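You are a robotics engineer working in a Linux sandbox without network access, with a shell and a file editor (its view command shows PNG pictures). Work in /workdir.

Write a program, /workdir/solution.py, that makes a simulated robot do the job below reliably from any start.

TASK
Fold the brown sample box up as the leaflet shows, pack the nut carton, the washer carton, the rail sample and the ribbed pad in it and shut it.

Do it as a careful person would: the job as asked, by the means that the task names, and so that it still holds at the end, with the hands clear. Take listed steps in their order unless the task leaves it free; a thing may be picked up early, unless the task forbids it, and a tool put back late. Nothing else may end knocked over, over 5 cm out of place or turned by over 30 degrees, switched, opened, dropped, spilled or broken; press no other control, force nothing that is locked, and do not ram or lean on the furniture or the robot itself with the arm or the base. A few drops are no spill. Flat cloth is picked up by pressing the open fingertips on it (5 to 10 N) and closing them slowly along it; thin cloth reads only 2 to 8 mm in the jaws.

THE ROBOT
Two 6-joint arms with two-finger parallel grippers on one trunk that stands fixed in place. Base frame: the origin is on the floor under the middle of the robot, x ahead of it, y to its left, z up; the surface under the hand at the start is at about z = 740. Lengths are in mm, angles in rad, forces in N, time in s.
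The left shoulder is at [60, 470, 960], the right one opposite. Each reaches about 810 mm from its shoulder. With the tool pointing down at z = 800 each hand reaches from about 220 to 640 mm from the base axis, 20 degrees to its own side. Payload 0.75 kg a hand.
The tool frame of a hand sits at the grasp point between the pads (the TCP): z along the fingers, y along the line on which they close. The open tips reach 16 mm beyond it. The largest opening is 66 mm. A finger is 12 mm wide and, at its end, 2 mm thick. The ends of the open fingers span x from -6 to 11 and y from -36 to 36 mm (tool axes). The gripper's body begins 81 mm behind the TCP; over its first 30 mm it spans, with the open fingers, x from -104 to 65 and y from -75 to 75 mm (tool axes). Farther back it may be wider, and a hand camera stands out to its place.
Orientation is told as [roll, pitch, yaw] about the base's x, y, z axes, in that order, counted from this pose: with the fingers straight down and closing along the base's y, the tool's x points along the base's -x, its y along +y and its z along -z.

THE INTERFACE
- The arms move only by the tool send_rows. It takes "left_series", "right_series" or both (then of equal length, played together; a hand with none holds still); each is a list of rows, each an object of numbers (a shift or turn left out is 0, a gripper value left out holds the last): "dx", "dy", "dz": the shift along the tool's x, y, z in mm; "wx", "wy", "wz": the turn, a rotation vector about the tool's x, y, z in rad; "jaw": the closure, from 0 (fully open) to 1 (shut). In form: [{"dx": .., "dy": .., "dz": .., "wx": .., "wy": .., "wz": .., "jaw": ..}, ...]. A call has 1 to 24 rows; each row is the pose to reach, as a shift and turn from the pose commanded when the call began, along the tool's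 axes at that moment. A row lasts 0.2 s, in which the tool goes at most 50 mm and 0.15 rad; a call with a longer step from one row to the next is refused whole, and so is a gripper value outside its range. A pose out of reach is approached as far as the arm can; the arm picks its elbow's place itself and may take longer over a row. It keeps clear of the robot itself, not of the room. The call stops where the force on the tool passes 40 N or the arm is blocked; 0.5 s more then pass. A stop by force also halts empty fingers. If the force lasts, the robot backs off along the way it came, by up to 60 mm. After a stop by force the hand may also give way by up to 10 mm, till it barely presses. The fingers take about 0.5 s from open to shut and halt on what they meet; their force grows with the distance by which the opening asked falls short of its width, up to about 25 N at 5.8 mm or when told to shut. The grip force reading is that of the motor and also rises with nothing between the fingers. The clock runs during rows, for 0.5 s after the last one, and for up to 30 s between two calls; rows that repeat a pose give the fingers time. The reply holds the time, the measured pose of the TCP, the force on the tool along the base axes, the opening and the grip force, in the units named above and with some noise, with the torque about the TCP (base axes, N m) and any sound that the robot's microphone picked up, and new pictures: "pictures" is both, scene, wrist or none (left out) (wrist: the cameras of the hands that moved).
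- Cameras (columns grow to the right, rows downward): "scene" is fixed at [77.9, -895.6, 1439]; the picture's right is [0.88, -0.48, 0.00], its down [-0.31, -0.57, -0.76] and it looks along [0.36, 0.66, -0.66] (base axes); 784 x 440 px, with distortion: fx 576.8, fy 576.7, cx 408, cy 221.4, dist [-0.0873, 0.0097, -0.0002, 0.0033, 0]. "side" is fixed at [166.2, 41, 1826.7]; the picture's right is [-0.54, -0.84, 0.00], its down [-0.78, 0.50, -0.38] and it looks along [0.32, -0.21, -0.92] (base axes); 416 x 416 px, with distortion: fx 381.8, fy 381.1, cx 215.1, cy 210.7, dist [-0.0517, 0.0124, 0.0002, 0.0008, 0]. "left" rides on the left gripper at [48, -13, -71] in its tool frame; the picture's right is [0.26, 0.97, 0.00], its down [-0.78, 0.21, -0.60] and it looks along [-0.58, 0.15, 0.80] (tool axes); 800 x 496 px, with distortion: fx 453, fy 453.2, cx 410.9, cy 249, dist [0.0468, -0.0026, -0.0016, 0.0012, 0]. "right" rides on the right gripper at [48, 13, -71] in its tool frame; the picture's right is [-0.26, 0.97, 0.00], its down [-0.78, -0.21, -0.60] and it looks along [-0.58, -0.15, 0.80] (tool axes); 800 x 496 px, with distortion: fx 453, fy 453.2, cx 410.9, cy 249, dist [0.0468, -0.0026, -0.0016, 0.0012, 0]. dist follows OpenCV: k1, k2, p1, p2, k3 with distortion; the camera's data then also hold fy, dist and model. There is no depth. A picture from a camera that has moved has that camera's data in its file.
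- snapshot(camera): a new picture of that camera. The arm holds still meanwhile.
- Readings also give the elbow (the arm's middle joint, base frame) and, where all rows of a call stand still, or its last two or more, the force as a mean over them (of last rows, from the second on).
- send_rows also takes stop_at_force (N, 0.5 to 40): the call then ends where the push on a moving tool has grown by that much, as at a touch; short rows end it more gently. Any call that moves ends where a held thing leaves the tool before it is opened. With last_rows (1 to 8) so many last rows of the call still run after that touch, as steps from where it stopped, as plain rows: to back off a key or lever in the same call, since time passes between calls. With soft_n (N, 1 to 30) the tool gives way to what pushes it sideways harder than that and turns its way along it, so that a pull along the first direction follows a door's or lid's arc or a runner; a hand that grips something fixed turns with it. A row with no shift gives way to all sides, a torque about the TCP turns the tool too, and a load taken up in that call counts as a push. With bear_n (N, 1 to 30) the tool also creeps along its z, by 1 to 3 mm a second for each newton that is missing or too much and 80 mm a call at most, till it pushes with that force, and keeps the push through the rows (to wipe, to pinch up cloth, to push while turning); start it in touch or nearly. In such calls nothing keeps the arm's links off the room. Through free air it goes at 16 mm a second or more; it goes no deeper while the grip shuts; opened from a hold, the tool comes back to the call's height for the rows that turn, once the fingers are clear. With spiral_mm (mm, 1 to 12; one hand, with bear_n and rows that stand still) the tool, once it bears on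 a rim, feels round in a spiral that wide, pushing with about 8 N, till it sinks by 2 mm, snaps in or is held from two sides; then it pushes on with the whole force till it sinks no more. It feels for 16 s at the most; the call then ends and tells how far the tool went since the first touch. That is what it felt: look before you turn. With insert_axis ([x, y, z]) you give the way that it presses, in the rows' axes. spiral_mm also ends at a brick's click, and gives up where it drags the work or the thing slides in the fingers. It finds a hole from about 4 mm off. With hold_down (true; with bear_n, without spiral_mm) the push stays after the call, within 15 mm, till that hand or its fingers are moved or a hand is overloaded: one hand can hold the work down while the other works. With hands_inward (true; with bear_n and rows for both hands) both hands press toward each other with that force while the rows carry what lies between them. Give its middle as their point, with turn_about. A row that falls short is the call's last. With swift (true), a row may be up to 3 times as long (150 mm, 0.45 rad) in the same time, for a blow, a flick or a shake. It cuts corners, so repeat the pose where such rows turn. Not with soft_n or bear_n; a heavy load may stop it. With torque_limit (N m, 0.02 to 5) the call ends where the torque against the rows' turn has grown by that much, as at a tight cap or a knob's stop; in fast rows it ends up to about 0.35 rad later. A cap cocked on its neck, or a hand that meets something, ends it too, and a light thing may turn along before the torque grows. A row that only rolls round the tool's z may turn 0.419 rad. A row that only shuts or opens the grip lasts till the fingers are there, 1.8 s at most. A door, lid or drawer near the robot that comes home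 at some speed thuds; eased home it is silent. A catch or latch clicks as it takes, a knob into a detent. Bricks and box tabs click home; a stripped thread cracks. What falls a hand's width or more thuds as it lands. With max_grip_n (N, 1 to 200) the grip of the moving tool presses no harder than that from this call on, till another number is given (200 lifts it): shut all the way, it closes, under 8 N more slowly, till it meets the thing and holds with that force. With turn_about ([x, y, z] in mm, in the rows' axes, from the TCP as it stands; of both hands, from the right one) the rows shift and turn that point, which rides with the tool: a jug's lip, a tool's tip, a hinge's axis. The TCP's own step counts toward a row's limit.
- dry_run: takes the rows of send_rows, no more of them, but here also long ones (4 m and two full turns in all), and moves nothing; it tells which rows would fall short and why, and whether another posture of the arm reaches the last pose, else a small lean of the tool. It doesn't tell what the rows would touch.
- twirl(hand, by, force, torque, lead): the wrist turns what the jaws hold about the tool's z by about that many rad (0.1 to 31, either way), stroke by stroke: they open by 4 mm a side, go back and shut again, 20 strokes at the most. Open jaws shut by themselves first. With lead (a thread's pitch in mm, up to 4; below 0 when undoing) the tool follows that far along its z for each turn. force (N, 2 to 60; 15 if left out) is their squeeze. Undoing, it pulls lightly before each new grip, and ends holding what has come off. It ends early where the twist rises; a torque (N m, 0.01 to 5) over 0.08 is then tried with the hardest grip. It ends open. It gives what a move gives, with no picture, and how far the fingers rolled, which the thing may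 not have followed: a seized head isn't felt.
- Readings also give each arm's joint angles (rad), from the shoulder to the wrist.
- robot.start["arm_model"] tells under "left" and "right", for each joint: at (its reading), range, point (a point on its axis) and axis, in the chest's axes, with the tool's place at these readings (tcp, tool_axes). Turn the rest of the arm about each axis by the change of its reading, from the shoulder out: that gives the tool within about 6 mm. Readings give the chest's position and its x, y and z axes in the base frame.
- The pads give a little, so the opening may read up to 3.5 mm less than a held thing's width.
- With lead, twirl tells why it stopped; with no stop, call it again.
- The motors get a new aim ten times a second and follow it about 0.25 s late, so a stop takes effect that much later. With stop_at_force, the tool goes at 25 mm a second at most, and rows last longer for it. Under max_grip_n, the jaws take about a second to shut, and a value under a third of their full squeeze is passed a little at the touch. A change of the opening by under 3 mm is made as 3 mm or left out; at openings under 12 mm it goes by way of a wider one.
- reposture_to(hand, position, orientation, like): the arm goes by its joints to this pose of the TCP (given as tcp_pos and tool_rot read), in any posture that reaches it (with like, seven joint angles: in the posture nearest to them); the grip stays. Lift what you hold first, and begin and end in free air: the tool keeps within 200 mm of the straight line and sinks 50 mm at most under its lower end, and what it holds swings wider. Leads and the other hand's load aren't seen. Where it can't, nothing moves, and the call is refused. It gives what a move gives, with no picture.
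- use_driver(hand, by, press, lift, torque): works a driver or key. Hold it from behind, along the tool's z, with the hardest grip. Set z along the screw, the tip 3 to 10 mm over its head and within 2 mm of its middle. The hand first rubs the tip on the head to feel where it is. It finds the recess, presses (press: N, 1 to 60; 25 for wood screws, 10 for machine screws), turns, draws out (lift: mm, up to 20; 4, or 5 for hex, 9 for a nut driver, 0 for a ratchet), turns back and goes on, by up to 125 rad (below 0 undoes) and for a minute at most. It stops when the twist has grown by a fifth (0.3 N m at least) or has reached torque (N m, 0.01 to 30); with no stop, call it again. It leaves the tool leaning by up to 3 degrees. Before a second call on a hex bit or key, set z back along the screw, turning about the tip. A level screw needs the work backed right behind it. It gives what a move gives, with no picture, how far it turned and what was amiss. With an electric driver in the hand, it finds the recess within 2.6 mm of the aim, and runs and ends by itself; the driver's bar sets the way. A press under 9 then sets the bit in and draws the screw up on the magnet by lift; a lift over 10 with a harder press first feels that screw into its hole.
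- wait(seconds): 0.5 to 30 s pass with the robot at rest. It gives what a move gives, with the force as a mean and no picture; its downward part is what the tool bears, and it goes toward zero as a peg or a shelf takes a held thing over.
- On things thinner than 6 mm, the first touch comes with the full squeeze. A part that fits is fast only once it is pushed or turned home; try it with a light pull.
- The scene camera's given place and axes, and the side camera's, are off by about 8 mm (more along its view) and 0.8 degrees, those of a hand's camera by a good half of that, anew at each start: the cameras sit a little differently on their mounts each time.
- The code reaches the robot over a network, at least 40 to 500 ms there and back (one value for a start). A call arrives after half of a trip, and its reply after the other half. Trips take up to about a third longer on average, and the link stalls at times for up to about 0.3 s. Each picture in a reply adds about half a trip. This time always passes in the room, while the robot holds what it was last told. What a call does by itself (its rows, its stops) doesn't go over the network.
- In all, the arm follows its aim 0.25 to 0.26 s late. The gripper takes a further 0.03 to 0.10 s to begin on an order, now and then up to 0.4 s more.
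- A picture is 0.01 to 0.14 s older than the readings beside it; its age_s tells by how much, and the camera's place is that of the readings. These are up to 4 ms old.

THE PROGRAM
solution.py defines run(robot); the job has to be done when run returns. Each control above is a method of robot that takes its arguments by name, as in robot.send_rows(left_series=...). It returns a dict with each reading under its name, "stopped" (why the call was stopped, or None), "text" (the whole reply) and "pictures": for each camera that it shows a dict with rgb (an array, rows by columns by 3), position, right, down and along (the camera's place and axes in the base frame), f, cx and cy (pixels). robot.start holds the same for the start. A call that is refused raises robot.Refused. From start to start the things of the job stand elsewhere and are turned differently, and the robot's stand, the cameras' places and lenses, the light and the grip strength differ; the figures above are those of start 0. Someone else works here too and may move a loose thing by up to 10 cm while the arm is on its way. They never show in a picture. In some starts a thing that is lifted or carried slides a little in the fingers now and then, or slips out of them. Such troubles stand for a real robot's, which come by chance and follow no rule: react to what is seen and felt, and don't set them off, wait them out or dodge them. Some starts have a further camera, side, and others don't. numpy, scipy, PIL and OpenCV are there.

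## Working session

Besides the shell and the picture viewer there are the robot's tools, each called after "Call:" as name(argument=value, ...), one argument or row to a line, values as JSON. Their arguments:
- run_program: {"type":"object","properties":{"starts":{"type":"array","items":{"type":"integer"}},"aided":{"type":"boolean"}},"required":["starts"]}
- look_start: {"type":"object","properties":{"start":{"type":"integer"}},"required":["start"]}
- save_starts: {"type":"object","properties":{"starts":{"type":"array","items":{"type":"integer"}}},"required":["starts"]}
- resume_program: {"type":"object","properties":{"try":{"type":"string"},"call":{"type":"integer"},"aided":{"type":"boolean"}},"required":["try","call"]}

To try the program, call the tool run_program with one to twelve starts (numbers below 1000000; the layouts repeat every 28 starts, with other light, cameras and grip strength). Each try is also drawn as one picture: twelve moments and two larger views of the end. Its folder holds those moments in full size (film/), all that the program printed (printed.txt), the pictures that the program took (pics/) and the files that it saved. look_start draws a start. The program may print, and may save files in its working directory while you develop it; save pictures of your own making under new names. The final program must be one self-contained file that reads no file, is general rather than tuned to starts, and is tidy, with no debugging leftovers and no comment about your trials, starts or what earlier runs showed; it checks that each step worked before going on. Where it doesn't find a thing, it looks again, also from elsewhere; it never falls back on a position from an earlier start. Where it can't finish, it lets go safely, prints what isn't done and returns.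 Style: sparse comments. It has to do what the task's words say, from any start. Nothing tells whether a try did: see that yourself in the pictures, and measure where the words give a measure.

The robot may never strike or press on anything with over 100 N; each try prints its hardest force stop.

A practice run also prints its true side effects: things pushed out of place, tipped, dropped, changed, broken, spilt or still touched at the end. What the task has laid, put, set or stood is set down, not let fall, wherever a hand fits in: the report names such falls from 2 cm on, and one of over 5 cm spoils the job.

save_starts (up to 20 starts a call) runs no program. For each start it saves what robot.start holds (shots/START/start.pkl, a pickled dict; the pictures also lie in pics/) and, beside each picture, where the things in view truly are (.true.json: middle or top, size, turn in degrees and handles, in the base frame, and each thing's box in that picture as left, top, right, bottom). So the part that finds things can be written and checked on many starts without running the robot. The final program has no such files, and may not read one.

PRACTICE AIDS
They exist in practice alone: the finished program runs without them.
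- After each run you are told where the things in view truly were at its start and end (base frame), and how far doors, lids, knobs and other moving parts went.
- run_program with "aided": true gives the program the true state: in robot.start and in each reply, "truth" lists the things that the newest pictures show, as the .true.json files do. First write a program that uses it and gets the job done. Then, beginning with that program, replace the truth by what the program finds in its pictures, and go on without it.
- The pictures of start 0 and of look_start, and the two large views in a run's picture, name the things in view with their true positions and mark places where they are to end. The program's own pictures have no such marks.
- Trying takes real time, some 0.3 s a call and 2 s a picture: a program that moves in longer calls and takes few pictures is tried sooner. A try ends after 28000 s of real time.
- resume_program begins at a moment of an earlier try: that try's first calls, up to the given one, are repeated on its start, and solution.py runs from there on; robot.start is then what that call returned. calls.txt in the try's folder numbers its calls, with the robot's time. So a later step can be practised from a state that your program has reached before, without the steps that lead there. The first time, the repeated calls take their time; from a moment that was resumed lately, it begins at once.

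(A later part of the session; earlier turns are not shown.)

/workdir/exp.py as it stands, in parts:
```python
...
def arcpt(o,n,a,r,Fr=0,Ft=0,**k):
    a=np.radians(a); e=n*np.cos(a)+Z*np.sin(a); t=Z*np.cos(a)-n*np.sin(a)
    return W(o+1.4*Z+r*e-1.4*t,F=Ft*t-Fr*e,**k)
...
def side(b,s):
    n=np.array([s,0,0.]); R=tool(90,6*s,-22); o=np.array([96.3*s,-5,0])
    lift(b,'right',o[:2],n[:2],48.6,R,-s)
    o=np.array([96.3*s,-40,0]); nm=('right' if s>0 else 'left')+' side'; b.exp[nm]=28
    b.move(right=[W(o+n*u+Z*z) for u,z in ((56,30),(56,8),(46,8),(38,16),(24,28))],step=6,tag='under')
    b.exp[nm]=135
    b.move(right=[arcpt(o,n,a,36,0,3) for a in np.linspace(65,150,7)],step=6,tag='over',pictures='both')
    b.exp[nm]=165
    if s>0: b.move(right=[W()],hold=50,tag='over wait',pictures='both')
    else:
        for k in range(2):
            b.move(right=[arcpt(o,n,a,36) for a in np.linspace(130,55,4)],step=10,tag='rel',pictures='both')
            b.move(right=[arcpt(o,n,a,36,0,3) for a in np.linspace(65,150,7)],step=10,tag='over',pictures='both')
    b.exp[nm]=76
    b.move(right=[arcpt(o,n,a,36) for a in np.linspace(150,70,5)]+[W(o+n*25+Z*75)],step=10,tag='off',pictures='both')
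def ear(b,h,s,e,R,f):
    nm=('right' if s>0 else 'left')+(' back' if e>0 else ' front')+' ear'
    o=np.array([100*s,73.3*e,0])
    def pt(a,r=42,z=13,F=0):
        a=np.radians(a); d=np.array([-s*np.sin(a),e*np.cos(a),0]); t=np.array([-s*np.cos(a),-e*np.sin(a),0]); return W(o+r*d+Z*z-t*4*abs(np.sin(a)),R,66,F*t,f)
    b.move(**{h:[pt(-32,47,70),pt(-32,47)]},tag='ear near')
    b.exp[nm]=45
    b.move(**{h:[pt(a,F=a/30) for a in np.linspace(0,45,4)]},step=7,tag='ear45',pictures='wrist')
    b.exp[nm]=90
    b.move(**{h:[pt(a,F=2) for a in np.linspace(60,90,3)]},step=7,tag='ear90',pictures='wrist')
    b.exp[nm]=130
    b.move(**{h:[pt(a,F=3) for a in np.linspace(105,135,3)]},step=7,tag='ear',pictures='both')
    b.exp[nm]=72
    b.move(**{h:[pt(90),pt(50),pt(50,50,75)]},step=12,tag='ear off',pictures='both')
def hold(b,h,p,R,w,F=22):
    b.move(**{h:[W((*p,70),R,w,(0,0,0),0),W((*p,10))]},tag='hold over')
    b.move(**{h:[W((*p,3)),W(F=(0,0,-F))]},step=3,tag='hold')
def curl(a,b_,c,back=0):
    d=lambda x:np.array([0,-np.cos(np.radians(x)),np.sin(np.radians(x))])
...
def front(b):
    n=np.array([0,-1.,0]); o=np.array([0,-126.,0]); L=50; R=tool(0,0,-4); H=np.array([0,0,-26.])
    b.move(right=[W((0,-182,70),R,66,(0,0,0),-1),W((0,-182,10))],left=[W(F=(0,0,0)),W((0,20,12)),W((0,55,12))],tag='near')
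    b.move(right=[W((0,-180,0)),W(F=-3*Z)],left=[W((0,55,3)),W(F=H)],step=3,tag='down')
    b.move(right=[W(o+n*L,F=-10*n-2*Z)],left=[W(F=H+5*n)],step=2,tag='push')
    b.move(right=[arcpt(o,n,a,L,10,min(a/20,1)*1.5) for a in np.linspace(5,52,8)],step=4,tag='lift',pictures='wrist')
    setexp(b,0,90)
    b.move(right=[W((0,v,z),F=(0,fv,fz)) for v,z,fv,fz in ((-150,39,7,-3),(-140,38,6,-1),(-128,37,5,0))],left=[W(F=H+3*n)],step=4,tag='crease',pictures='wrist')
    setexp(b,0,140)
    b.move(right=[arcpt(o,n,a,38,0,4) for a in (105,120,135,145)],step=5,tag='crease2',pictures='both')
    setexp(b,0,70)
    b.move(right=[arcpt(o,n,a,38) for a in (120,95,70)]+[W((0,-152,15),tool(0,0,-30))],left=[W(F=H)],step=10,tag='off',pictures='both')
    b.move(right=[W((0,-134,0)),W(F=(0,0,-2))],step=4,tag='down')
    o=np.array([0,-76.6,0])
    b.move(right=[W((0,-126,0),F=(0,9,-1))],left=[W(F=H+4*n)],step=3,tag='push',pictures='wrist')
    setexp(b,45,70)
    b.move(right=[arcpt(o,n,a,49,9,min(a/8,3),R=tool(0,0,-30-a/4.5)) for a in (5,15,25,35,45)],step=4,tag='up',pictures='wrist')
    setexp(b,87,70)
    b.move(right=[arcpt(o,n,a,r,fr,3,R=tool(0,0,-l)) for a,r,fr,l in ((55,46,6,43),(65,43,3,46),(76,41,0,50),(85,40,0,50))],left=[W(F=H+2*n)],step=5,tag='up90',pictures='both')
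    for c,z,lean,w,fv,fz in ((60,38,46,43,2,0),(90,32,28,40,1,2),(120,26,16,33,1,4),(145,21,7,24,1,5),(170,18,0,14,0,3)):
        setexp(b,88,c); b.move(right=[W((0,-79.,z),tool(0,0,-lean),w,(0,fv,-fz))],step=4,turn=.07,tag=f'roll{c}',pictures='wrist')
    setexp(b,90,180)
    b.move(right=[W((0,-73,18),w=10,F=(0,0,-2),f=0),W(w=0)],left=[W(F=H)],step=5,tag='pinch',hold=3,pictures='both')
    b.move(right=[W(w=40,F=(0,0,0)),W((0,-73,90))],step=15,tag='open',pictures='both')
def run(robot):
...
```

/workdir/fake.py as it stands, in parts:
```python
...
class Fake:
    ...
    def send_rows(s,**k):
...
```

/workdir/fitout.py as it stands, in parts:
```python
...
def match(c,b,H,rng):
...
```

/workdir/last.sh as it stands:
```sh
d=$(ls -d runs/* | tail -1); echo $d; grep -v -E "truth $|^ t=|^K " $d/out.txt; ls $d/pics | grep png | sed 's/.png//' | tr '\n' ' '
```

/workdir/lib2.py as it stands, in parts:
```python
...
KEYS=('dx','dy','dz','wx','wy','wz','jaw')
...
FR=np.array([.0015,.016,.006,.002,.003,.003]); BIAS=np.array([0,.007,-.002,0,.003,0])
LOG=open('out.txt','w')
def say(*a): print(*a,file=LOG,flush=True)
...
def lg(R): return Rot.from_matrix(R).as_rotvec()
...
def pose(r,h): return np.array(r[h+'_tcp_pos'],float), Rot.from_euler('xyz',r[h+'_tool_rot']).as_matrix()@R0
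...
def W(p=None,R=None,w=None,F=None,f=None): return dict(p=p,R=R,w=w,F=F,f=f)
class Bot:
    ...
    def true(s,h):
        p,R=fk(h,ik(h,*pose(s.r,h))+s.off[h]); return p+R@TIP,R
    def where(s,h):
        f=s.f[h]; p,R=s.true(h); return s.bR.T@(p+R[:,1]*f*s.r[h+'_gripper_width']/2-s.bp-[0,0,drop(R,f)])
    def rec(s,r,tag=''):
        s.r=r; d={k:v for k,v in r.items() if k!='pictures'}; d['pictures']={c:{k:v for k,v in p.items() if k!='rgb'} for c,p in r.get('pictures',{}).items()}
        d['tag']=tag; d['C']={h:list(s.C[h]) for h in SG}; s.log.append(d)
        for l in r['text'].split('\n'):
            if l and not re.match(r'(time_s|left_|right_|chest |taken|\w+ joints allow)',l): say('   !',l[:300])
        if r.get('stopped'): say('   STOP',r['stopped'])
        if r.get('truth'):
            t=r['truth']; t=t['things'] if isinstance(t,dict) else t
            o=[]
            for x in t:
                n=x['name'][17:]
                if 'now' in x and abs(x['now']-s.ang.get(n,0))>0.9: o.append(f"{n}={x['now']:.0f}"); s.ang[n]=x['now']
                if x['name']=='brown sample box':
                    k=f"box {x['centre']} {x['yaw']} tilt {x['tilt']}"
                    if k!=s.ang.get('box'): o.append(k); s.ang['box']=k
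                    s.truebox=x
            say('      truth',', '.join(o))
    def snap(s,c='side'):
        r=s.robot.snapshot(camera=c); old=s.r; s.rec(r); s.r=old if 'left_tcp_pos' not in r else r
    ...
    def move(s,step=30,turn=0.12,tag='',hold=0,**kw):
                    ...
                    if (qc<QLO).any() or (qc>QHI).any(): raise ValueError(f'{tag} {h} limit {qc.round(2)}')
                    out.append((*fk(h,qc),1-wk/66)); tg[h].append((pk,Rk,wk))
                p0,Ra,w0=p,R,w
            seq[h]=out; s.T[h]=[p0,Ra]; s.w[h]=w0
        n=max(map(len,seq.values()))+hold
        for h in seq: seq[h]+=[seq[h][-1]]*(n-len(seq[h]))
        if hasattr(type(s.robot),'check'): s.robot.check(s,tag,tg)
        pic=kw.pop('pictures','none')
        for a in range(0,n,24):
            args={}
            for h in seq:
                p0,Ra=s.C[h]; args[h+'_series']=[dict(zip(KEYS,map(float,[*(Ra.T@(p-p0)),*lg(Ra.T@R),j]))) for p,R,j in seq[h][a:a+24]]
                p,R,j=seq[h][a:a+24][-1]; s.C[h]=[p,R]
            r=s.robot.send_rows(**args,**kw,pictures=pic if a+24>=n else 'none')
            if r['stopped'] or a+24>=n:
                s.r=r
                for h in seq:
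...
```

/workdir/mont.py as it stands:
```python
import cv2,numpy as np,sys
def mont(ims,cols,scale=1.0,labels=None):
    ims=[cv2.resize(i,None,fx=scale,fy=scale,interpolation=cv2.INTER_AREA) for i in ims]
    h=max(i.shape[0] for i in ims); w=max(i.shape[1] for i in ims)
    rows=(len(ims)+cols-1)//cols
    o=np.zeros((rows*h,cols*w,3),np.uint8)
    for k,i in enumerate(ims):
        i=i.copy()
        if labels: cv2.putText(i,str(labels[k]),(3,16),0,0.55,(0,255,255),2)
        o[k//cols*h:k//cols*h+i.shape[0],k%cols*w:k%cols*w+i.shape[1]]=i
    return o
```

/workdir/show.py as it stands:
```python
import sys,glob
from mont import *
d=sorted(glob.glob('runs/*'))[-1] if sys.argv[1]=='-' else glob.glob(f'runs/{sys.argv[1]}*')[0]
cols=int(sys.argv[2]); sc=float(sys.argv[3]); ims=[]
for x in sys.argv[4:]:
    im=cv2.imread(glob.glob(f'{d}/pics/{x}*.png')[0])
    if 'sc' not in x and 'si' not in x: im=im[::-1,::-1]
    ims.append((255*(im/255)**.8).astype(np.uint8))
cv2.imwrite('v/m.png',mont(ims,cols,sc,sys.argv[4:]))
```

```bash
cd /workdir; python3 show.py - 2 0.8 064_right 065_right 066_right 067_right; ls runs/028_start24/film
```

```text
00_0s.png
01_18s.png
02_36s.png
03_43s.png
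04_60s.png
05_73s.png
06_80s.png
07_93s.png
08_106s.png
09_117s.png
10_132s.png
11_148s.png
```

View /workdir/v/m.png

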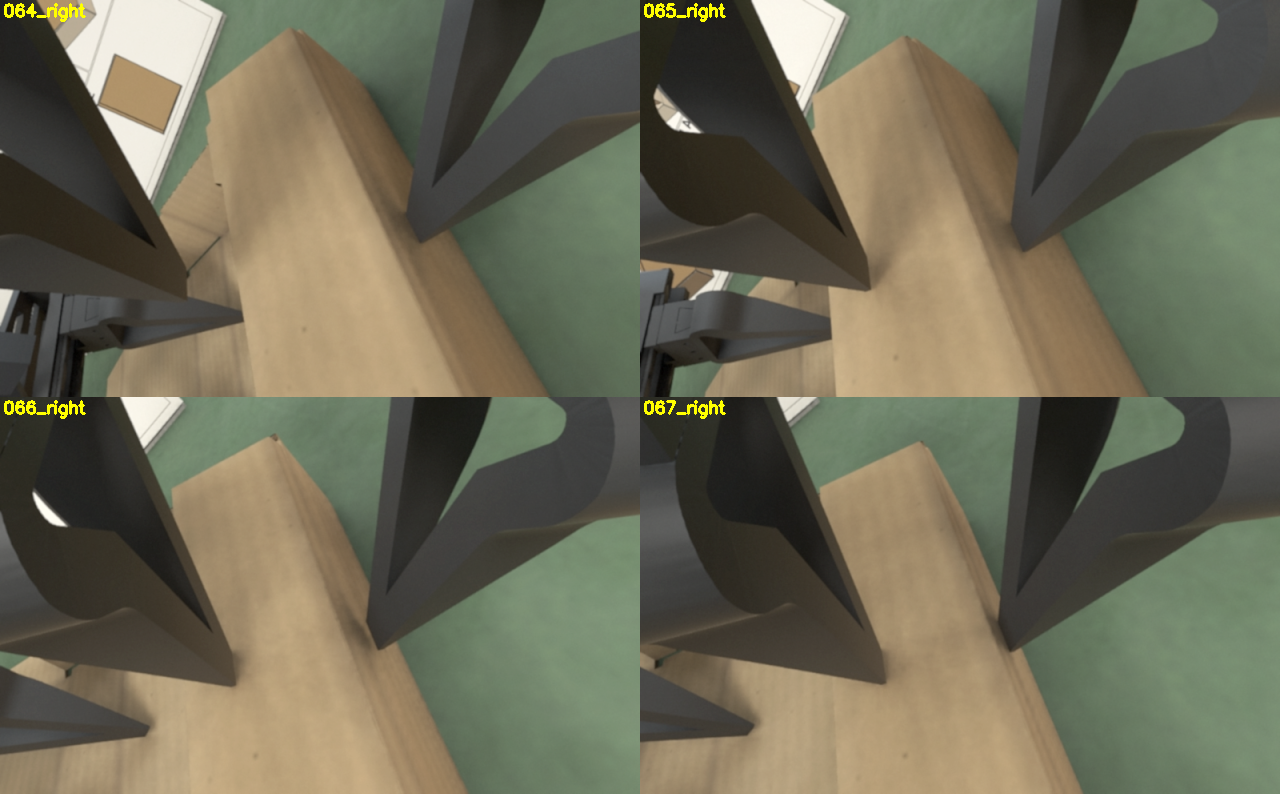

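```bash
cd /workdir; python3 - <<'E'
s=open('exp.py').read()
a=s.index("    if s>0: b.move(right=[W()],hold=50"); z=s.index("    b.exp[nm]=76")
s=s[:a]+'''    if s>0: b.move(right=[arcpt(o,n,163,38,0,7)],step=4,tag='over2',pictures='both')
    b.move(right=[W()],hold=20,tag='over wait',pictures='wrist'); b.rec(b.robot.wait(seconds=25)); b.snap('right')
'''+s[z:]
s=s.replace("pt(-32,47,70),pt(-32,47)","pt(-40,47,70),pt(-40,47)")
s=s.replace('''    b.move(**{h:[pt(90),pt(50),pt(50,50,75)]},step=12,tag='ear off',pictures='both')
''','''    b.move(**{h:[pt(90),pt(50),pt(50,50,75)]},step=12,tag='ear off',pictures='both')
    b.move(**{h:[W((s*125,e*40,75)),W((s*125,e*40,30))]},tag='re near')
    b.move(**{h:[W((s*96,e*40,30),F=(-2*s,0,0))]},step=5,tag='re push',pictures='both')
    b.move(**{h:[W((s*115,e*40,30),F=(0,0,0)),W((s*115,e*40,75))]},step=8,tag='re off',pictures='both')
''')
open('exp.py','w').write(s)
E
cat lib2.py exp.py > solution.py; python3 fake.py 24 | grep -E "over|off|^re|near"
```

```text
over r:finger-/right side=-1 LR:stalk/mount=21
over2 r:finger-/right side=1 LR:stalk/mount=16
over wait r:finger-/right side=1 LR:stalk/mount=16
off LR:stalk/mount=17
near r:rail/platform=12
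over r:finger+/left side=-1
ear near r:rail/platform=18
re push r:finger+/left side=-3
re push r:finger-/right side=-3
```

Call:
run_program(
  starts=[24],
  aided=true,
)

```text
start 24: the program ran to its end; ended at 212 s after 64 calls; force stops 0; side effects: sb box is still touched; picture: runs/029_start24/film.png
truly, at the start (base frame, mm): brown sample box middle [402.0, -45.0, 741.0], turned -8.0 degrees; nut carton middle [432.0, 356.0, 749.0], turned 172.0 degrees; brown sample box inside top [402.0, -43.0, 743.0], turned -8.0 degrees; washer carton middle [293.0, 285.0, 749.0], turned -59.0 degrees; rail sample middle [441.0, -330.0, 750.0], turned -111.0 degrees; ribbed pad middle [659.0, -319.0, 749.0], turned 154.0 degrees; brown sample box left front ear middle [268.0, -130.0, 741.0], turned to -0.0 degrees (shut 90.0, open 0.0); brown sample box front wall middle [388.0, -145.0, 741.0], turned to -0.0 degrees (shut 90.0, open 0.0); brown sample box wall top middle [384.0, -172.0, 741.0], turned to -0.0 degrees (shut 90.0, open 0.0); brown sample box inner wall middle [381.0, -198.0, 741.0], turned to 0.0 degrees (shut 90.0, open 0.0); brown sample box left side middle [282.0, -28.0, 741.0], turned to 0.0 degrees (shut 90.0, open 0.0); brown sample box left back ear middle [296.0, 71.0, 741.0], turned to 0.0 degrees (shut 90.0, open 0.0); brown sample box right front ear middle [507.0, -162.0, 741.0], turned to -0.0 degrees (shut 90.0, open 0.0); brown sample box left lid wing middle [319.0, 168.0, 741.0], turned to 0.0 degrees (shut 90.0, open 0.0); brown sample box right side middle [521.0, -61.0, 741.0], turned to 0.0 degrees (shut 90.0, open 0.0); brown sample box back wall middle [415.0, 55.0, 741.0], turned to -0.0 degrees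 (shut 90.0, open 0.0)
truly, at the end (base frame, mm): brown sample box middle [403.0, -43.0, 741.0], turned -8.0 degrees; nut carton middle [432.0, 356.0, 749.0], turned 172.0 degrees; brown sample box inside top [403.0, -41.0, 743.0], turned -8.0 degrees; washer carton middle [293.0, 285.0, 749.0], turned -59.0 degrees; rail sample middle [441.0, -330.0, 750.0], turned -111.0 degrees; ribbed pad middle [659.0, -319.0, 749.0], turned 154.0 degrees; brown sample box back wall middle [417.0, 57.0, 741.0], turned to 0.3 degrees (shut 90.0, open 0.0); brown sample box inner wall middle [390.0, -131.0, 799.0], turned to 69.6 degrees (shut 90.0, open 0.0); brown sample box wall top middle [388.0, -149.0, 782.0], turned to 25.5 degrees (shut 90.0, open 0.0); brown sample box front wall middle [390.0, -134.0, 760.0], turned to 50.9 degrees (shut 90.0, open 0.0); brown sample box right front ear middle [460.0, -127.0, 767.0], turned to 85.4 degrees (shut 90.0, open 0.0); brown sample box left back ear middle [314.0, 70.0, 765.0], turned to -13.0 degrees (shut 90.0, open 0.0); brown sample box right back ear middle [527.0, 37.0, 765.0], turned to -30.9 degrees (shut 90.0, open 0.0); brown sample box right side middle [499.0, -57.0, 766.0], turned to 87.6 degrees (shut 90.0, open 0.0); brown sample box left side middle [306.0, -29.0, 766.0], turned to 87.4 degrees (shut 90.0, open 0.0); brown sample box lid middle [430.0, 151.0, 742.0], turned to -0.3 degrees (shut 90.0, open 0.0)
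truly, parts that move: brown sample box left front ear turns from 90 (shut) to 0 (open) degrees: -0 at the start, -27.9 to 154.2 on the way, 85.2 at the end; brown sample box front wall turns from 90 (shut) to 0 (open) degrees: -0 at the start, -0.2 to 90.6 on the way, 50.9 at the end; brown sample box wall top turns from 90 (shut) to 0 (open) degrees: -0 at the start, -0 to 54 on the way, 25.5 at the end; brown sample box inner wall turns from 90 (shut) to 0 (open) degrees: 0 at the start, 0 to 132.7 on the way, 69.6 at the end; brown sample box left side turns from 90 (shut) to 0 (open) degrees: 0 at the start, 0 to 146.5 on the way, 87.4 at the end; brown sample box left back ear turns from 90 (shut) to 0 (open) degrees: 0 at the start, -27.9 to 0.1 on the way, -13 at the end; brown sample box right front ear turns from 90 (shut) to 0 (open) degrees: -0 at the start, -59.4 to 148.8 on the way, 85.4 at the end; brown sample box left lid wing turns from 90 (shut) to 0 (open) degrees: 0 at the start, 0 to 0 on the way, 0 at the end
```

```bash
cd /workdir; sh last.sh | grep -v -E "^(near|down|push|hold|go|cross|back|lift|under|ear near|ear45|ear90) | l at " | head -90
```

```text
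runs/029_start24
      truth box [402.0, -45.0, 741.0] -8.0 tilt 0
      truth box [401.0, -45.0, 741.0] -8.0 tilt 0, right side=25
      truth right side=60
      truth right side=28
      truth right side=53
over t=30.7 r at [ 73.7 -41.3  25.1] lag [ 7.9 -1.   4.3] 1.0deg F [8. 4. 6.] w 66.0
      truth right side=136, right front ear=-2, right back ear=-2
over2 t=32.3 r at [ 72.3 -41.3  22. ] lag [11.9 -1.   7.7] 1.4deg F [ 6.  2. 16.] w 66.0
      truth box [400.0, -45.0, 741.0] -8.0 tilt 0, right side=142, right front ear=-13, right back ear=-13
over wait t=37.5 r at [ 70.6 -41.2  20.2] lag [10.2 -1.1  5.9] 1.3deg F [ 7.  1. 13.] w 66.0
      truth right side=146, right front ear=-28, right back ear=-28
      truth right side=155, right front ear=-59, right back ear=-59
off t=67.7 r at [119.6 -39.6  72.3] lag [-1.6  0.5 -2.5] 0.4deg F [ 0.  1. -6.] w 66.0
      truth right side=92, right front ear=-31, right back ear=-31
      truth left side=22
      truth left side=64
      truth left side=30
      truth left side=54
over t=90.2 r at [-72.8 -38.   23.6] lag [-7.   2.6  3.1] 1.0deg F [-11. -14.  16.] w 66.0
      truth left side=142, left front ear=-13, left back ear=-13
over wait t=95.4 r at [-71.1 -37.8  21.8] lag [-5.3  2.8  1.3] 1.1deg F [-11. -10.  11.] w 66.0
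      truth box [400.0, -44.0, 741.0] -8.0 tilt 0, left side=146, left front ear=-27, left back ear=-27
      truth box [401.0, -44.0, 741.0] -8.0 tilt 0
off t=125.2 r at [-119.8  -39.8   76.8] lag [1.5 0.1 2.1] 0.6deg F [ 4.  6. -7.] w 66.0
      truth left side=88, left front ear=-13, left back ear=-13
      truth left front ear=44, left side=89
      truth left front ear=94, left side=87
ear t=134.6 r at [-77.8 -39.8  13.8] lag [-9.5  5.9  0.4] 0.6deg F [-4. -8.  4.] w 66.0
      truth left front ear=154, left side=74
ear off t=138.0 r at [ -63.4 -106.2   77.5] lag [0.2 1.5 2.6] 0.5deg F [-1.  0. -6.] w 66.0
      truth left front ear=80
re near t=140.4 r at [-125.8  -40.4   29.2] lag [-0.8 -0.4 -0.7] 0.3deg F [-0. -0.  2.] w 66.0
re push t=142.3 r at [-97.4 -40.   29. ] lag [-1.4  0.2 -0.9] 0.4deg F [-8. -7.  3.] w 66.0
      truth left side=92
re off t=145.2 r at [-114.8  -39.7   76.9] lag [0.2 0.2 2. ] 0.3deg F [-1.  0. -7.] w 66.0
      truth left side=88
      truth right front ear=49
      truth right front ear=97
ear t=155.3 r at [ 71.7 -45.6  14.6] lag [3.4 0.3 1.4] 0.7deg F [-8. -7.  3.] w 66.0
      truth right front ear=149, right side=80
ear off t=158.7 r at [  63.1 -106.9   76.7] lag [-0.5  1.1  1.7] 0.5deg F [ 8.  7. -6.] w 66.0
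      truth right front ear=77
re near t=160.9 r at [121.1 -42.1  25.5] lag [-3.8 -2.1 -4.2] 0.9deg F [-6. -5.  4.] w 66.0
re push t=162.9 r at [ 96.3 -37.7  30.3] lag [0.3 2.1 0.3] 0.5deg F [14. 10. -7.] w 66.0
      truth right side=92
re off t=165.7 r at [115.6 -40.2  73.5] lag [ 0.6  0.1 -1.4] 0.6deg F [ 2.  1. -6.] w 66.0
      truth box [402.0, -45.0, 741.0] -8.0 tilt 0
      truth box [402.0, -44.0, 741.0] -8.0 tilt 0, inner wall=22, wall top=30
crease t=181.9 r at [  -0.9 -112.4   46.1] lag [-0.9 15.3 10.6] 2.8deg F [-3. -5. 10.] w 65.6
      truth box [403.0, -44.0, 741.0] -8.0 tilt 0, inner wall=93, wall top=20
crease2 t=184.7 r at [ -2.5 -90.1  23.8] lag [-2.5  5.5  0. ] 1.0deg F [-5. -9.  5.] w 66.0
      truth inner wall=133, right front ear=79, wall top=22
off t=188.0 r at [   0.4 -149.7   18. ] lag [0.3 2.2 3.2] 0.6deg F [ 7.  6. -6.] w 66.0
      truth inner wall=68, wall top=13, right front ear=77
      truth box [403.0, -43.0, 741.0] -8.0 tilt 0
up t=196.1 r at [  -8.7 -104.9   34.6] lag [-8.9  7.2 -0.3] 0.9deg F [ 9.  4. -9.] w 66.0
      truth box [403.0, -43.0, 742.0] -8.0 tilt 1, front wall=48, left front ear=82, right front ear=82, right side=84, left side=84
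up90 t=198.6 r at [ -4.8 -79.9  40.3] lag [-4.4  1.5 -0.8] 0.9deg F [ -7. -10.   4.] w 66.0
      truth box [403.0, -43.0, 741.0] -8.0 tilt 0, front wall=84, left front ear=88, right front ear=88, left side=83
roll60 t=200.5 r at [ -0.3 -78.3  38.5] lag [0.  0.7 0.6] 0.9deg F [-6. -7.  5.] w 43.2
      truth front wall=86
roll90 t=202.4 r at [ -0.4 -79.2  31.8] lag [-0.1 -0.1  0. ] 0.7deg F [-6. -7.  4.] w 40.2
      truth wall top=16, inner wall=91, front wall=84
roll120 t=203.9 r at [  0.2 -75.6  29.1] lag [0.3 2.5 3. ] 0.8deg F [-6. -9.  9.] w 31.2
      truth wall top=19, inner wall=107, front wall=90, right front ear=91, left front ear=91
roll145 t=205.9 r at [  0.1 -75.2  27.1] lag [0.1 4.7 6.4] 0.7deg F [-4. -6. 16.] w 26.0
      truth inner wall=114, wall top=27, right front ear=90, left front ear=90, right side=85, left side=85
roll170 t=207.2 r at [  0.3 -75.3  26.7] lag [0.3 6.9 8.9] 1.2deg F [-6. -8. 17.] w 20.4
      truth inner wall=117, wall top=36, right side=86, left side=86
pinch t=209.1 r at [  0.2 -70.3  23.2] lag [0.2 2.7 5.3] 0.7deg F [3. 6. 6.] w 8.6
      truth inner wall=123, wall top=54, right side=87, left side=87
open t=211.6 r at [ -0.4 -72.1  90.4] lag [-0.4  0.9  0.4] 0.3deg F [ 1.  1. -6.] w 40.2
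      truth inner wall=70, wall top=26, front wall=51, right front ear=85, left front ear=85
000_left 000_right 000_scene 000_side 009_right 011_right 012_left 012_right 015_right 015_scene 016_right 016_scene 017_right 021_right 022_right 022_scene 028_right 029_right 031_left 031_right 034_right 034_scene 035_right 039_right 040_right 040_scene 042_right 043_right 045_right 045_scene 046_right 046_scene 048_right 048_scene 049_right 049_scene 051_right 052_right 054_right 054_scene 055_right 055_scene 057_right 057_scene 058_right 058_scene 063_right 064_left 064_right 065_right 065_scene 066_left 066_right 066_scene 068_left 068_right 069_right 070_left 070_right 070_scene 071_right 072_right 073_right 074_right 075_right 076_left 076_right 076_scene 077_right 077_scene 078_side 
```

```bash
cd /workdir; python3 - <<'E'
s=open('exp.py').read()
s=s.replace("arcpt(o,n,163,38,0,7)","arcpt(o,n,156,37,0,4.5)")
s=s.replace('''    b.move(right=[W(w=40,F=(0,0,0))''','''    b.move(right=[W((0,-73,14),F=(0,0,-10))],step=2,tag='seat',hold=3,pictures='both')
    b.move(right=[W((0,-73,10),F=(0,0,-16))],step=2,tag='seat2',hold=3,pictures='both')
    b.move(right=[W((0,-73,14),F=(0,0,0))],step=2,tag='relax',pictures='both')
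    b.move(right=[W(w=40,F=(0,0,0))''')
open('exp.py','w').write(s)
E
cat lib2.py exp.py > solution.py; python3 fake.py 24 | tail -3
```

```text
seat r:finger-/front wall=-2 r:finger+/inner wall=-2 r:finger-/wall top=-1 r:finger+/wall top=-1 r:finger-/inner wall=2 r:finger+/front wall=2
seat2 r:finger-/front wall=-2 r:finger+/inner wall=-2 r:finger-/wall top=-1 r:finger+/wall top=-1 r:finger-/inner wall=2 r:finger+/front wall=2
relax r:finger-/front wall=-2 r:finger+/inner wall=-2 r:finger-/wall top=-1 r:finger+/wall top=-1 r:finger-/inner wall=2 r:finger+/front wall=2
```

Call:
run_program(
  starts=[24],
  aided=true,
)

```text
start 24: the program crashed; ended at 203 s after 59 calls; force stops 0; side effects: sb box is still touched; sb box inner is still touched; picture: runs/030_start24/film.png
truly, at the start (base frame, mm): brown sample box middle [402.0, -45.0, 741.0], turned -8.0 degrees; nut carton middle [432.0, 356.0, 749.0], turned 172.0 degrees; brown sample box inside top [402.0, -43.0, 743.0], turned -8.0 degrees; washer carton middle [293.0, 285.0, 749.0], turned -59.0 degrees; rail sample middle [441.0, -330.0, 750.0], turned -111.0 degrees; ribbed pad middle [659.0, -319.0, 749.0], turned 154.0 degrees; brown sample box left front ear middle [268.0, -130.0, 741.0], turned to -0.0 degrees (shut 90.0, open 0.0); brown sample box front wall middle [388.0, -145.0, 741.0], turned to -0.0 degrees (shut 90.0, open 0.0); brown sample box wall top middle [384.0, -172.0, 741.0], turned to -0.0 degrees (shut 90.0, open 0.0); brown sample box inner wall middle [381.0, -198.0, 741.0], turned to 0.0 degrees (shut 90.0, open 0.0); brown sample box left side middle [282.0, -28.0, 741.0], turned to 0.0 degrees (shut 90.0, open 0.0); brown sample box left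 back ear middle [296.0, 71.0, 741.0], turned to 0.0 degrees (shut 90.0, open 0.0); brown sample box right front ear middle [507.0, -162.0, 741.0], turned to -0.0 degrees (shut 90.0, open 0.0); brown sample box left lid wing middle [319.0, 168.0, 741.0], turned to 0.0 degrees (shut 90.0, open 0.0); brown sample box right side middle [521.0, -61.0, 741.0], turned to 0.0 degrees (shut 90.0, open 0.0); brown sample box back wall middle [415.0, 55.0, 741.0], turned to -0.0 degrees (shut 90.0, open 0.0)
truly, at the end (base frame, mm): brown sample box middle [404.0, -45.0, 741.0], turned -8.0 degrees; nut carton middle [432.0, 356.0, 749.0], turned 172.0 degrees; brown sample box inside top [404.0, -43.0, 743.0], turned -8.0 degrees; washer carton middle [293.0, 285.0, 749.0], turned -59.0 degrees; rail sample middle [441.0, -330.0, 750.0], turned -111.0 degrees; ribbed pad middle [659.0, -319.0, 749.0], turned 154.0 degrees; brown sample box wall top middle [394.0, -120.0, 793.0], turned to 11.5 degrees (shut 90.0, open 0.0); brown sample box inner wall middle [397.0, -97.0, 787.0], turned to 101.4 degrees (shut 90.0, open 0.0); brown sample box front wall middle [394.0, -120.0, 766.0], turned to 90.2 degrees (shut 90.0, open 0.0); brown sample box back wall middle [418.0, 55.0, 742.0], turned to 0.2 degrees (shut 90.0, open 0.0); brown sample box right front ear middle [465.0, -127.0, 770.0], turned to 90.5 degrees (shut 90.0, open 0.0); brown sample box left front ear middle [324.0, -107.0, 769.0], turned to 90.5 degrees (shut 90.0, open 0.0); brown sample box left back ear middle [313.0, 68.0, 764.0], turned to -12.9 degrees (shut 90.0, open 0.0); brown sample box right back ear middle [522.0, 40.0, 764.0], turned to -11.0 degrees (shut 90.0, open 0.0); brown sample box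 left side middle [306.0, -31.0, 765.0], turned to 82.8 degrees (shut 90.0, open 0.0); brown sample box right side middle [503.0, -58.0, 765.0], turned to 81.1 degrees (shut 90.0, open 0.0)
truly, parts that move: brown sample box left front ear turns from 90 (shut) to 0 (open) degrees: -0 at the start, -27.9 to 153.7 on the way, 90.5 at the end; brown sample box front wall turns from 90 (shut) to 0 (open) degrees: -0 at the start, -0.2 to 90.6 on the way, 90.2 at the end; brown sample box wall top turns from 90 (shut) to 0 (open) degrees: -0 at the start, -0 to 23.6 on the way, 11.5 at the end; brown sample box inner wall turns from 90 (shut) to 0 (open) degrees: 0 at the start, 0 to 137.9 on the way, 101.4 at the end; brown sample box left side turns from 90 (shut) to 0 (open) degrees: 0 at the start, 0 to 146.6 on the way, 82.8 at the end; brown sample box left back ear turns from 90 (shut) to 0 (open) degrees: 0 at the start, -27.9 to 0.1 on the way, -12.9 at the end; brown sample box right front ear turns from 90 (shut) to 0 (open) degrees: -0 at the start, -24.5 to 144.2 on the way, 90.5 at the end; brown sample box left lid wing turns from 90 (shut) to 0 (open) degrees: 0 at the start, 0 to 0 on the way, 0 at the end
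Traceback (most recent call last):
  File "solution.py", line 188, in run
    front(b)
    ~~~~~^^^
  File "solution.py", line 171, in front
    setexp(b,88,c); b.move(right=[W((0,-79.,z),tool(0,0,-lean),w,(0,fv,-fz))],step=4,turn=.07,tag=f'roll{c}',pictures='wrist')
                    ~~~~~~^^^^^^^^^^^^^^^^^^^^^^^^^^^^^^^^^^^^^^^^^^^^^^^^^^^^^^^^^^^^^^^^^^^^^^^^^^^^^^^^^^^^^^^^^^^^^^^^^^^^
  File "solution.py", line 101, in move
    if r['stopped'] or 'out of reach' in r['text']: raise RuntimeError('stopped')
                                                    ^^^^^^^^^^^^^^^^^^^^^^^^^^^^^
RuntimeError: stopped
```

```bash
cd /workdir; sh last.sh | grep -v -E "^(near|down|push|hold|go|cross|back|lift|under|ear|re |over|off|000)| l at " | head -90
```

```text
runs/030_start24
      truth box [402.0, -45.0, 741.0] -8.0 tilt 0
      truth box [401.0, -45.0, 741.0] -8.0 tilt 0, right side=26
      truth right side=60
      truth right side=28
      truth right side=53
      truth right side=136, right front ear=-2, right back ear=-2
      truth right side=139, right front ear=-8, right back ear=-8
      truth right side=142, right front ear=-16, right back ear=-16
      truth right side=145, right front ear=-24, right back ear=-24
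      truth right side=86, right front ear=-11, right back ear=-11
      truth box [402.0, -45.0, 741.0] -8.0 tilt 0, left side=24
      truth left side=59
      truth left side=27
      truth left side=49
      truth left side=141, left front ear=-11, left back ear=-11
      truth left side=145, left front ear=-26, left back ear=-26
      truth box [403.0, -44.0, 741.0] -8.0 tilt 0, left side=147, left front ear=-28, left back ear=-28
      truth left side=88, left front ear=-13, left back ear=-13
      truth left front ear=43
      truth left front ear=96
      truth left front ear=154, left side=74
      truth left front ear=80, left side=72
      truth left side=92
      truth left side=88
      truth right front ear=51, right side=88
      truth right front ear=96, right side=86
      truth right front ear=144, right side=78
      truth right front ear=74, right side=77
      truth box [402.0, -44.0, 741.0] -8.0 tilt 0, right side=92
      truth right side=87
      truth box [403.0, -45.0, 741.0] -8.0 tilt 0
      truth box [403.0, -46.0, 741.0] -8.0 tilt 0
      truth inner wall=33, wall top=24
crease t=180.2 r at [  -1.1 -113.7   45.2] lag [-1.3 14.1  9.7] 2.6deg F [-3. -6.  8.] w 65.8
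      truth inner wall=100, wall top=13
crease2 t=183.1 r at [ -1.4 -90.7  24.9] lag [-1.5  4.9  1.1] 0.9deg F [-4. -6.  5.] w 65.8
      truth inner wall=138, right front ear=78, wall top=16
      truth inner wall=71, wall top=9, right front ear=74
      truth box [403.0, -45.0, 741.0] -8.0 tilt 0
      truth front wall=2
up t=194.1 r at [  -8.5 -104.8   33.7] lag [-8.8  7.3 -1.3] 1.0deg F [ 10.   5. -10.] w 66.0
      truth box [403.0, -45.0, 743.0] -8.0 tilt 1, back wall=1, front wall=48, left front ear=82, right front ear=78, left side=85, right side=80
up90 t=196.7 r at [ -4.9 -80.4  40.1] lag [-4.4  1.1 -1. ] 1.0deg F [ -7. -10.   4.] w 66.0
      truth box [403.0, -45.0, 741.0] -8.0 tilt 0, back wall=0, front wall=86, left front ear=89, right front ear=89, left side=83, right side=79
roll60 t=198.8 r at [  0.1 -78.8  37.8] lag [ 0.3  0.3 -0.1] 0.7deg F [-5. -8.  6.] w 43.2
      truth front wall=88
roll90 t=200.7 r at [  0.9 -77.8  34.1] lag [1.1 1.2 2.5] 0.8deg F [-5. -7.  6.] w 40.4
      truth wall top=10, inner wall=86, front wall=91, right front ear=92, left front ear=91
roll120 t=203.0 r at [  1.8 -76.5  36.5] lag [ 1.8  2.2 10.7] 0.8deg F [2. 2. 1.] w 32.4
   ! stopped in row 3 (right hand): the held thing left the tool; the commanded pose is now the measured one
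   STOP stopped in row 3 (right hand): the held thing left the tool; the commanded pose is now the measured one
      truth box [404.0, -45.0, 741.0] -8.0 tilt 0, wall top=12, inner wall=101, right side=81
```

```bash
cd /workdir; python3 - <<'E'
s=open('lib2.py').read()
a=s.index("        for a in range(0,n,24):"); z=s.index("OFF24=")
s=s[:a]+'''        a=0
        while a<n:
            args={}
            for h in seq:
                p0,Ra=s.C[h]; args[h+'_series']=[dict(zip(KEYS,map(float,[*(Ra.T@(p-p0)),*lg(Ra.T@R),j]))) for p,R,j in seq[h][a:a+24]]
                p,R,j=seq[h][a:a+24][-1]; s.C[h]=[p,R]
            r=s.r=s.robot.send_rows(**args,**kw,pictures=pic if a+24>=n else 'none')
            if r['stopped'] or a+24>=n:
                for h in seq:
                    p,R=s.true(h); say(f"{tag} t={r['time_s']} {h[0]} at {s.where(h).round(1)} lag {(s.bR.T@(p-s.T[h][0])).round(1)} {np.degrees(np.linalg.norm(lg(R@s.T[h][1].T))):.1f}deg F {(s.bR.T@r[h+'_ft_force']).round()} w {r[h+'_gripper_width']}")
            s.rec(r,tag)
            if 'out of reach' in r['text']: raise RuntimeError('reach')
            if r['stopped']:
                for h in seq: s.C[h]=list(pose(r,h))
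                if 'held thing' not in r['stopped']: return r
                a=min(a+int(re.search(r'row (\\d+)',r['stopped'])[1])-1,n-1)
            else: a+=24
        return r
'''+s[z:]
s=s.replace("if l and not re.match(r'(time_s|","if l and not re.match(r'(stop|time_s|").replace("say('   STOP',r['stopped'])","say('   STOP',r['stopped'][:90])")
s=s.replace("LOG=open","np.set_printoptions(suppress=True)\nLOG=open")
open('lib2.py','w').write(s)
s=open('exp.py').read()
s=s.replace("np.linspace(105,135,3)]},step=7,tag='ear',pictures='both')","np.linspace(105,135,3)]},step=7,tag='ear',pictures='both'); b.rec(b.robot.wait(seconds=8)); b.snap(h)")
open('exp.py','w').write(s)
E
cat lib2.py exp.py > solution.py; python3 fake.py 24 | tail -1
```

```text
relax r:finger-/front wall=-2 r:finger+/inner wall=-2 r:finger-/wall top=-1 r:finger+/wall top=-1 r:finger-/inner wall=2 r:finger+/front wall=2
```

Call:
run_program(
  starts=[24],
  aided=true,
)

```text
start 24: the program ran to its end; ended at 236 s after 71 calls; force stops 0; side effects: sb box is still touched; picture: runs/031_start24/film.png
truly, at the start (base frame, mm): brown sample box middle [402.0, -45.0, 741.0], turned -8.0 degrees; nut carton middle [432.0, 356.0, 749.0], turned 172.0 degrees; brown sample box inside top [402.0, -43.0, 743.0], turned -8.0 degrees; washer carton middle [293.0, 285.0, 749.0], turned -59.0 degrees; rail sample middle [441.0, -330.0, 750.0], turned -111.0 degrees; ribbed pad middle [659.0, -319.0, 749.0], turned 154.0 degrees; brown sample box left front ear middle [268.0, -130.0, 741.0], turned to -0.0 degrees (shut 90.0, open 0.0); brown sample box front wall middle [388.0, -145.0, 741.0], turned to -0.0 degrees (shut 90.0, open 0.0); brown sample box wall top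 middle [384.0, -172.0, 741.0], turned to -0.0 degrees (shut 90.0, open 0.0); brown sample box inner wall middle [381.0, -198.0, 741.0], turned to 0.0 degrees (shut 90.0, open 0.0); brown sample box left side middle [282.0, -28.0, 741.0], turned to 0.0 degrees (shut 90.0, open 0.0); brown sample box left back ear middle [296.0, 71.0, 741.0], turned to 0.0 degrees (shut 90.0, open 0.0); brown sample box right front ear middle [507.0, -162.0, 741.0], turned to -0.0 degrees (shut 90.0, open 0.0); brown sample box left lid wing middle [319.0, 168.0, 741.0], turned to 0.0 degrees (shut 90.0, open 0.0); brown sample box right side middle [521.0, -61.0, 741.0], turned to 0.0 degrees (shut 90.0, open 0.0); brown sample box back wall middle [415.0, 55.0, 741.0], turned to -0.0 degrees (shut 90.0, open 0.0)
truly, at the end (base frame, mm): brown sample box middle [404.0, -44.0, 741.0], turned -8.0 degrees; nut carton middle [432.0, 356.0, 749.0], turned 172.0 degrees; brown sample box inside top [404.0, -43.0, 743.0], turned -8.0 degrees; washer carton middle [293.0, 285.0, 749.0], turned -59.0 degrees; rail sample middle [441.0, -330.0, 750.0], turned -111.0 degrees; ribbed pad middle [659.0, -319.0, 749.0], turned 154.0 degrees; brown sample box back wall middle [418.0, 55.0, 742.0], turned to 0.4 degrees (shut 90.0, open 0.0); brown sample box inner wall middle [392.0, -128.0, 796.0], turned to 71.4 degrees (shut 90.0, open 0.0); brown sample box wall top middle [389.0, -150.0, 783.0], turned to 33.1 degrees (shut 90.0, open 0.0); brown sample box front wall middle [391.0, -135.0, 761.0], turned to 52.1 degrees (shut 90.0, open 0.0); brown sample box right front ear middle [461.0, -129.0, 767.0], turned to 85.9 degrees (shut 90.0, open 0.0); brown sample box left back ear middle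 [315.0, 69.0, 765.0], turned to -12.8 degrees (shut 90.0, open 0.0); brown sample box right back ear middle [520.0, 40.0, 765.0], turned to -11.0 degrees (shut 90.0, open 0.0); brown sample box left side middle [307.0, -31.0, 766.0], turned to 87.8 degrees (shut 90.0, open 0.0); brown sample box right side middle [501.0, -58.0, 766.0], turned to 86.7 degrees (shut 90.0, open 0.0); brown sample box lid middle [431.0, 150.0, 742.0], turned to -0.4 degrees (shut 90.0, open 0.0)
truly, parts that move: brown sample box left front ear turns from 90 (shut) to 0 (open) degrees: -0 at the start, -27.9 to 155.4 on the way, 88.3 at the end; brown sample box front wall turns from 90 (shut) to 0 (open) degrees: -0 at the start, -0.2 to 90.6 on the way, 52.1 at the end; brown sample box wall top turns from 90 (shut) to 0 (open) degrees: -0 at the start, -0 to 60.1 on the way, 33.1 at the end; brown sample box inner wall turns from 90 (shut) to 0 (open) degrees: 0 at the start, 0 to 128.8 on the way, 71.4 at the end; brown sample box left side turns from 90 (shut) to 0 (open) degrees: 0 at the start, 0 to 146.5 on the way, 87.8 at the end; brown sample box left back ear turns from 90 (shut) to 0 (open) degrees: 0 at the start, -27.9 to 0.1 on the way, -12.8 at the end; brown sample box right front ear turns from 90 (shut) to 0 (open) degrees: -0 at the start, -24.6 to 145 on the way, 85.9 at the end; brown sample box left lid wing turns from 90 (shut) to 0 (open) degrees: 0 at the start, 0 to 0 on the way, 0 at the end
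```

```bash
cd /workdir; sh last.sh | grep -v -E "^(near|down|push|hold|go|cross|back|lift|under|ear|re |over|off|000)| l at " | tail -n +18
```

```text
      truth box [402.0, -44.0, 741.0] -8.0 tilt 0, left side=146, left front ear=-28, left back ear=-28
      truth left side=88, left front ear=-13, left back ear=-13
      truth left front ear=43
      truth left front ear=95
      truth left front ear=155, left side=73
      truth left front ear=92, left side=72
      truth left front ear=94, left side=94
      truth right front ear=53, right side=88
      truth right front ear=97, right side=86
      truth right front ear=144, right side=78
      truth right front ear=145
      truth right front ear=86, right side=76
      truth right side=92, left side=89, left front ear=93
      truth right side=87, left side=88
      truth box [402.0, -45.0, 742.0] -8.0 tilt 0
      truth box [403.0, -46.0, 741.0] -8.0 tilt 0
      truth box [403.0, -45.0, 741.0] -8.0 tilt 0, inner wall=19, wall top=34
crease t=198.7 r at [   0.5 -112.6   46.2] lag [ 0.3 15.  10.8] 2.9deg F [-2. -6. 10.] w 65.6
      truth box [404.0, -45.0, 741.0] -8.0 tilt 0, inner wall=89, wall top=24
crease2 t=201.5 r at [ -1.6 -91.2  23.6] lag [-1.7  4.4 -0.3] 0.8deg F [-4. -8.  5.] w 66.0
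      truth inner wall=129, wall top=27
      truth inner wall=66, wall top=15
up t=212.6 r at [  -9.4 -103.6   34. ] lag [-9.5  8.4 -0.9] 0.7deg F [ 9.  5. -9.] w 66.0
      truth box [404.0, -45.0, 742.0] -8.0 tilt 0, front wall=50
up90 t=215.1 r at [ -4.5 -80.1  40.1] lag [-4.   1.4 -1. ] 1.0deg F [-8. -9.  3.] w 66.0
      truth box [404.0, -45.0, 741.0] -8.0 tilt 0, front wall=86, right front ear=89
roll60 t=217.2 r at [ -0.5 -78.5  37.9] lag [-0.3  0.5  0. ] 0.7deg F [-4. -8.  4.] w 43.2
      truth front wall=88
roll90 t=219.1 r at [ -0.3 -79.   31.8] lag [-0.1  0.1 -0. ] 0.6deg F [-6. -7.  4.] w 40.2
      truth wall top=19, inner wall=85, front wall=87
roll120 t=220.6 r at [ -0.4 -78.6  25.6] lag [-0.2  0.4 -0.4] 0.6deg F [-5. -8.  5.] w 33.2
      truth inner wall=108, wall top=24, left front ear=91
roll145 t=222.3 r at [ -1.2 -77.1  19.6] lag [-1.1  2.5 -1.3] 0.4deg F [-5. -7.  4.] w 25.2
      truth inner wall=122, front wall=90, wall top=28, left front ear=90
roll170 t=224.1 r at [ -1.2 -76.6  18.9] lag [-1.2  3.   1. ] 0.2deg F [-5. -7.  7.] w 15.2
      truth inner wall=124, wall top=43
pinch t=226.0 r at [ -1.  -72.3  17.4] lag [-1.   0.7 -0.6] 0.3deg F [ 4.  7. -2.] w 8.0
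      truth box [404.0, -44.0, 741.0] -8.0 tilt 0, inner wall=122, wall top=57, right front ear=90
seat t=228.3 r at [ -0.9 -72.2  17.1] lag [-0.9  0.8  3.1] 0.2deg F [-5. -7. 21.] w 8.0
      truth inner wall=120, wall top=59, right side=88
seat2 t=230.4 r at [ -0.7 -72.1  16.9] lag [-0.7  0.9  6.9] 0.3deg F [-6. -7. 31.] w 8.0
relax t=232.6 r at [ -0.9 -72.2  17.1] lag [-0.9  0.8  3.1] 0.3deg F [ 7.  9. -3.] w 8.0
      truth wall top=60
open t=235.4 r at [ -0.3 -72.2  90.2] lag [-0.3  0.8  0.2] 0.2deg F [ 1.  1. -7.] w 40.2
      truth inner wall=71, wall top=33, front wall=52, left front ear=88, right front ear=86, right side=87
```

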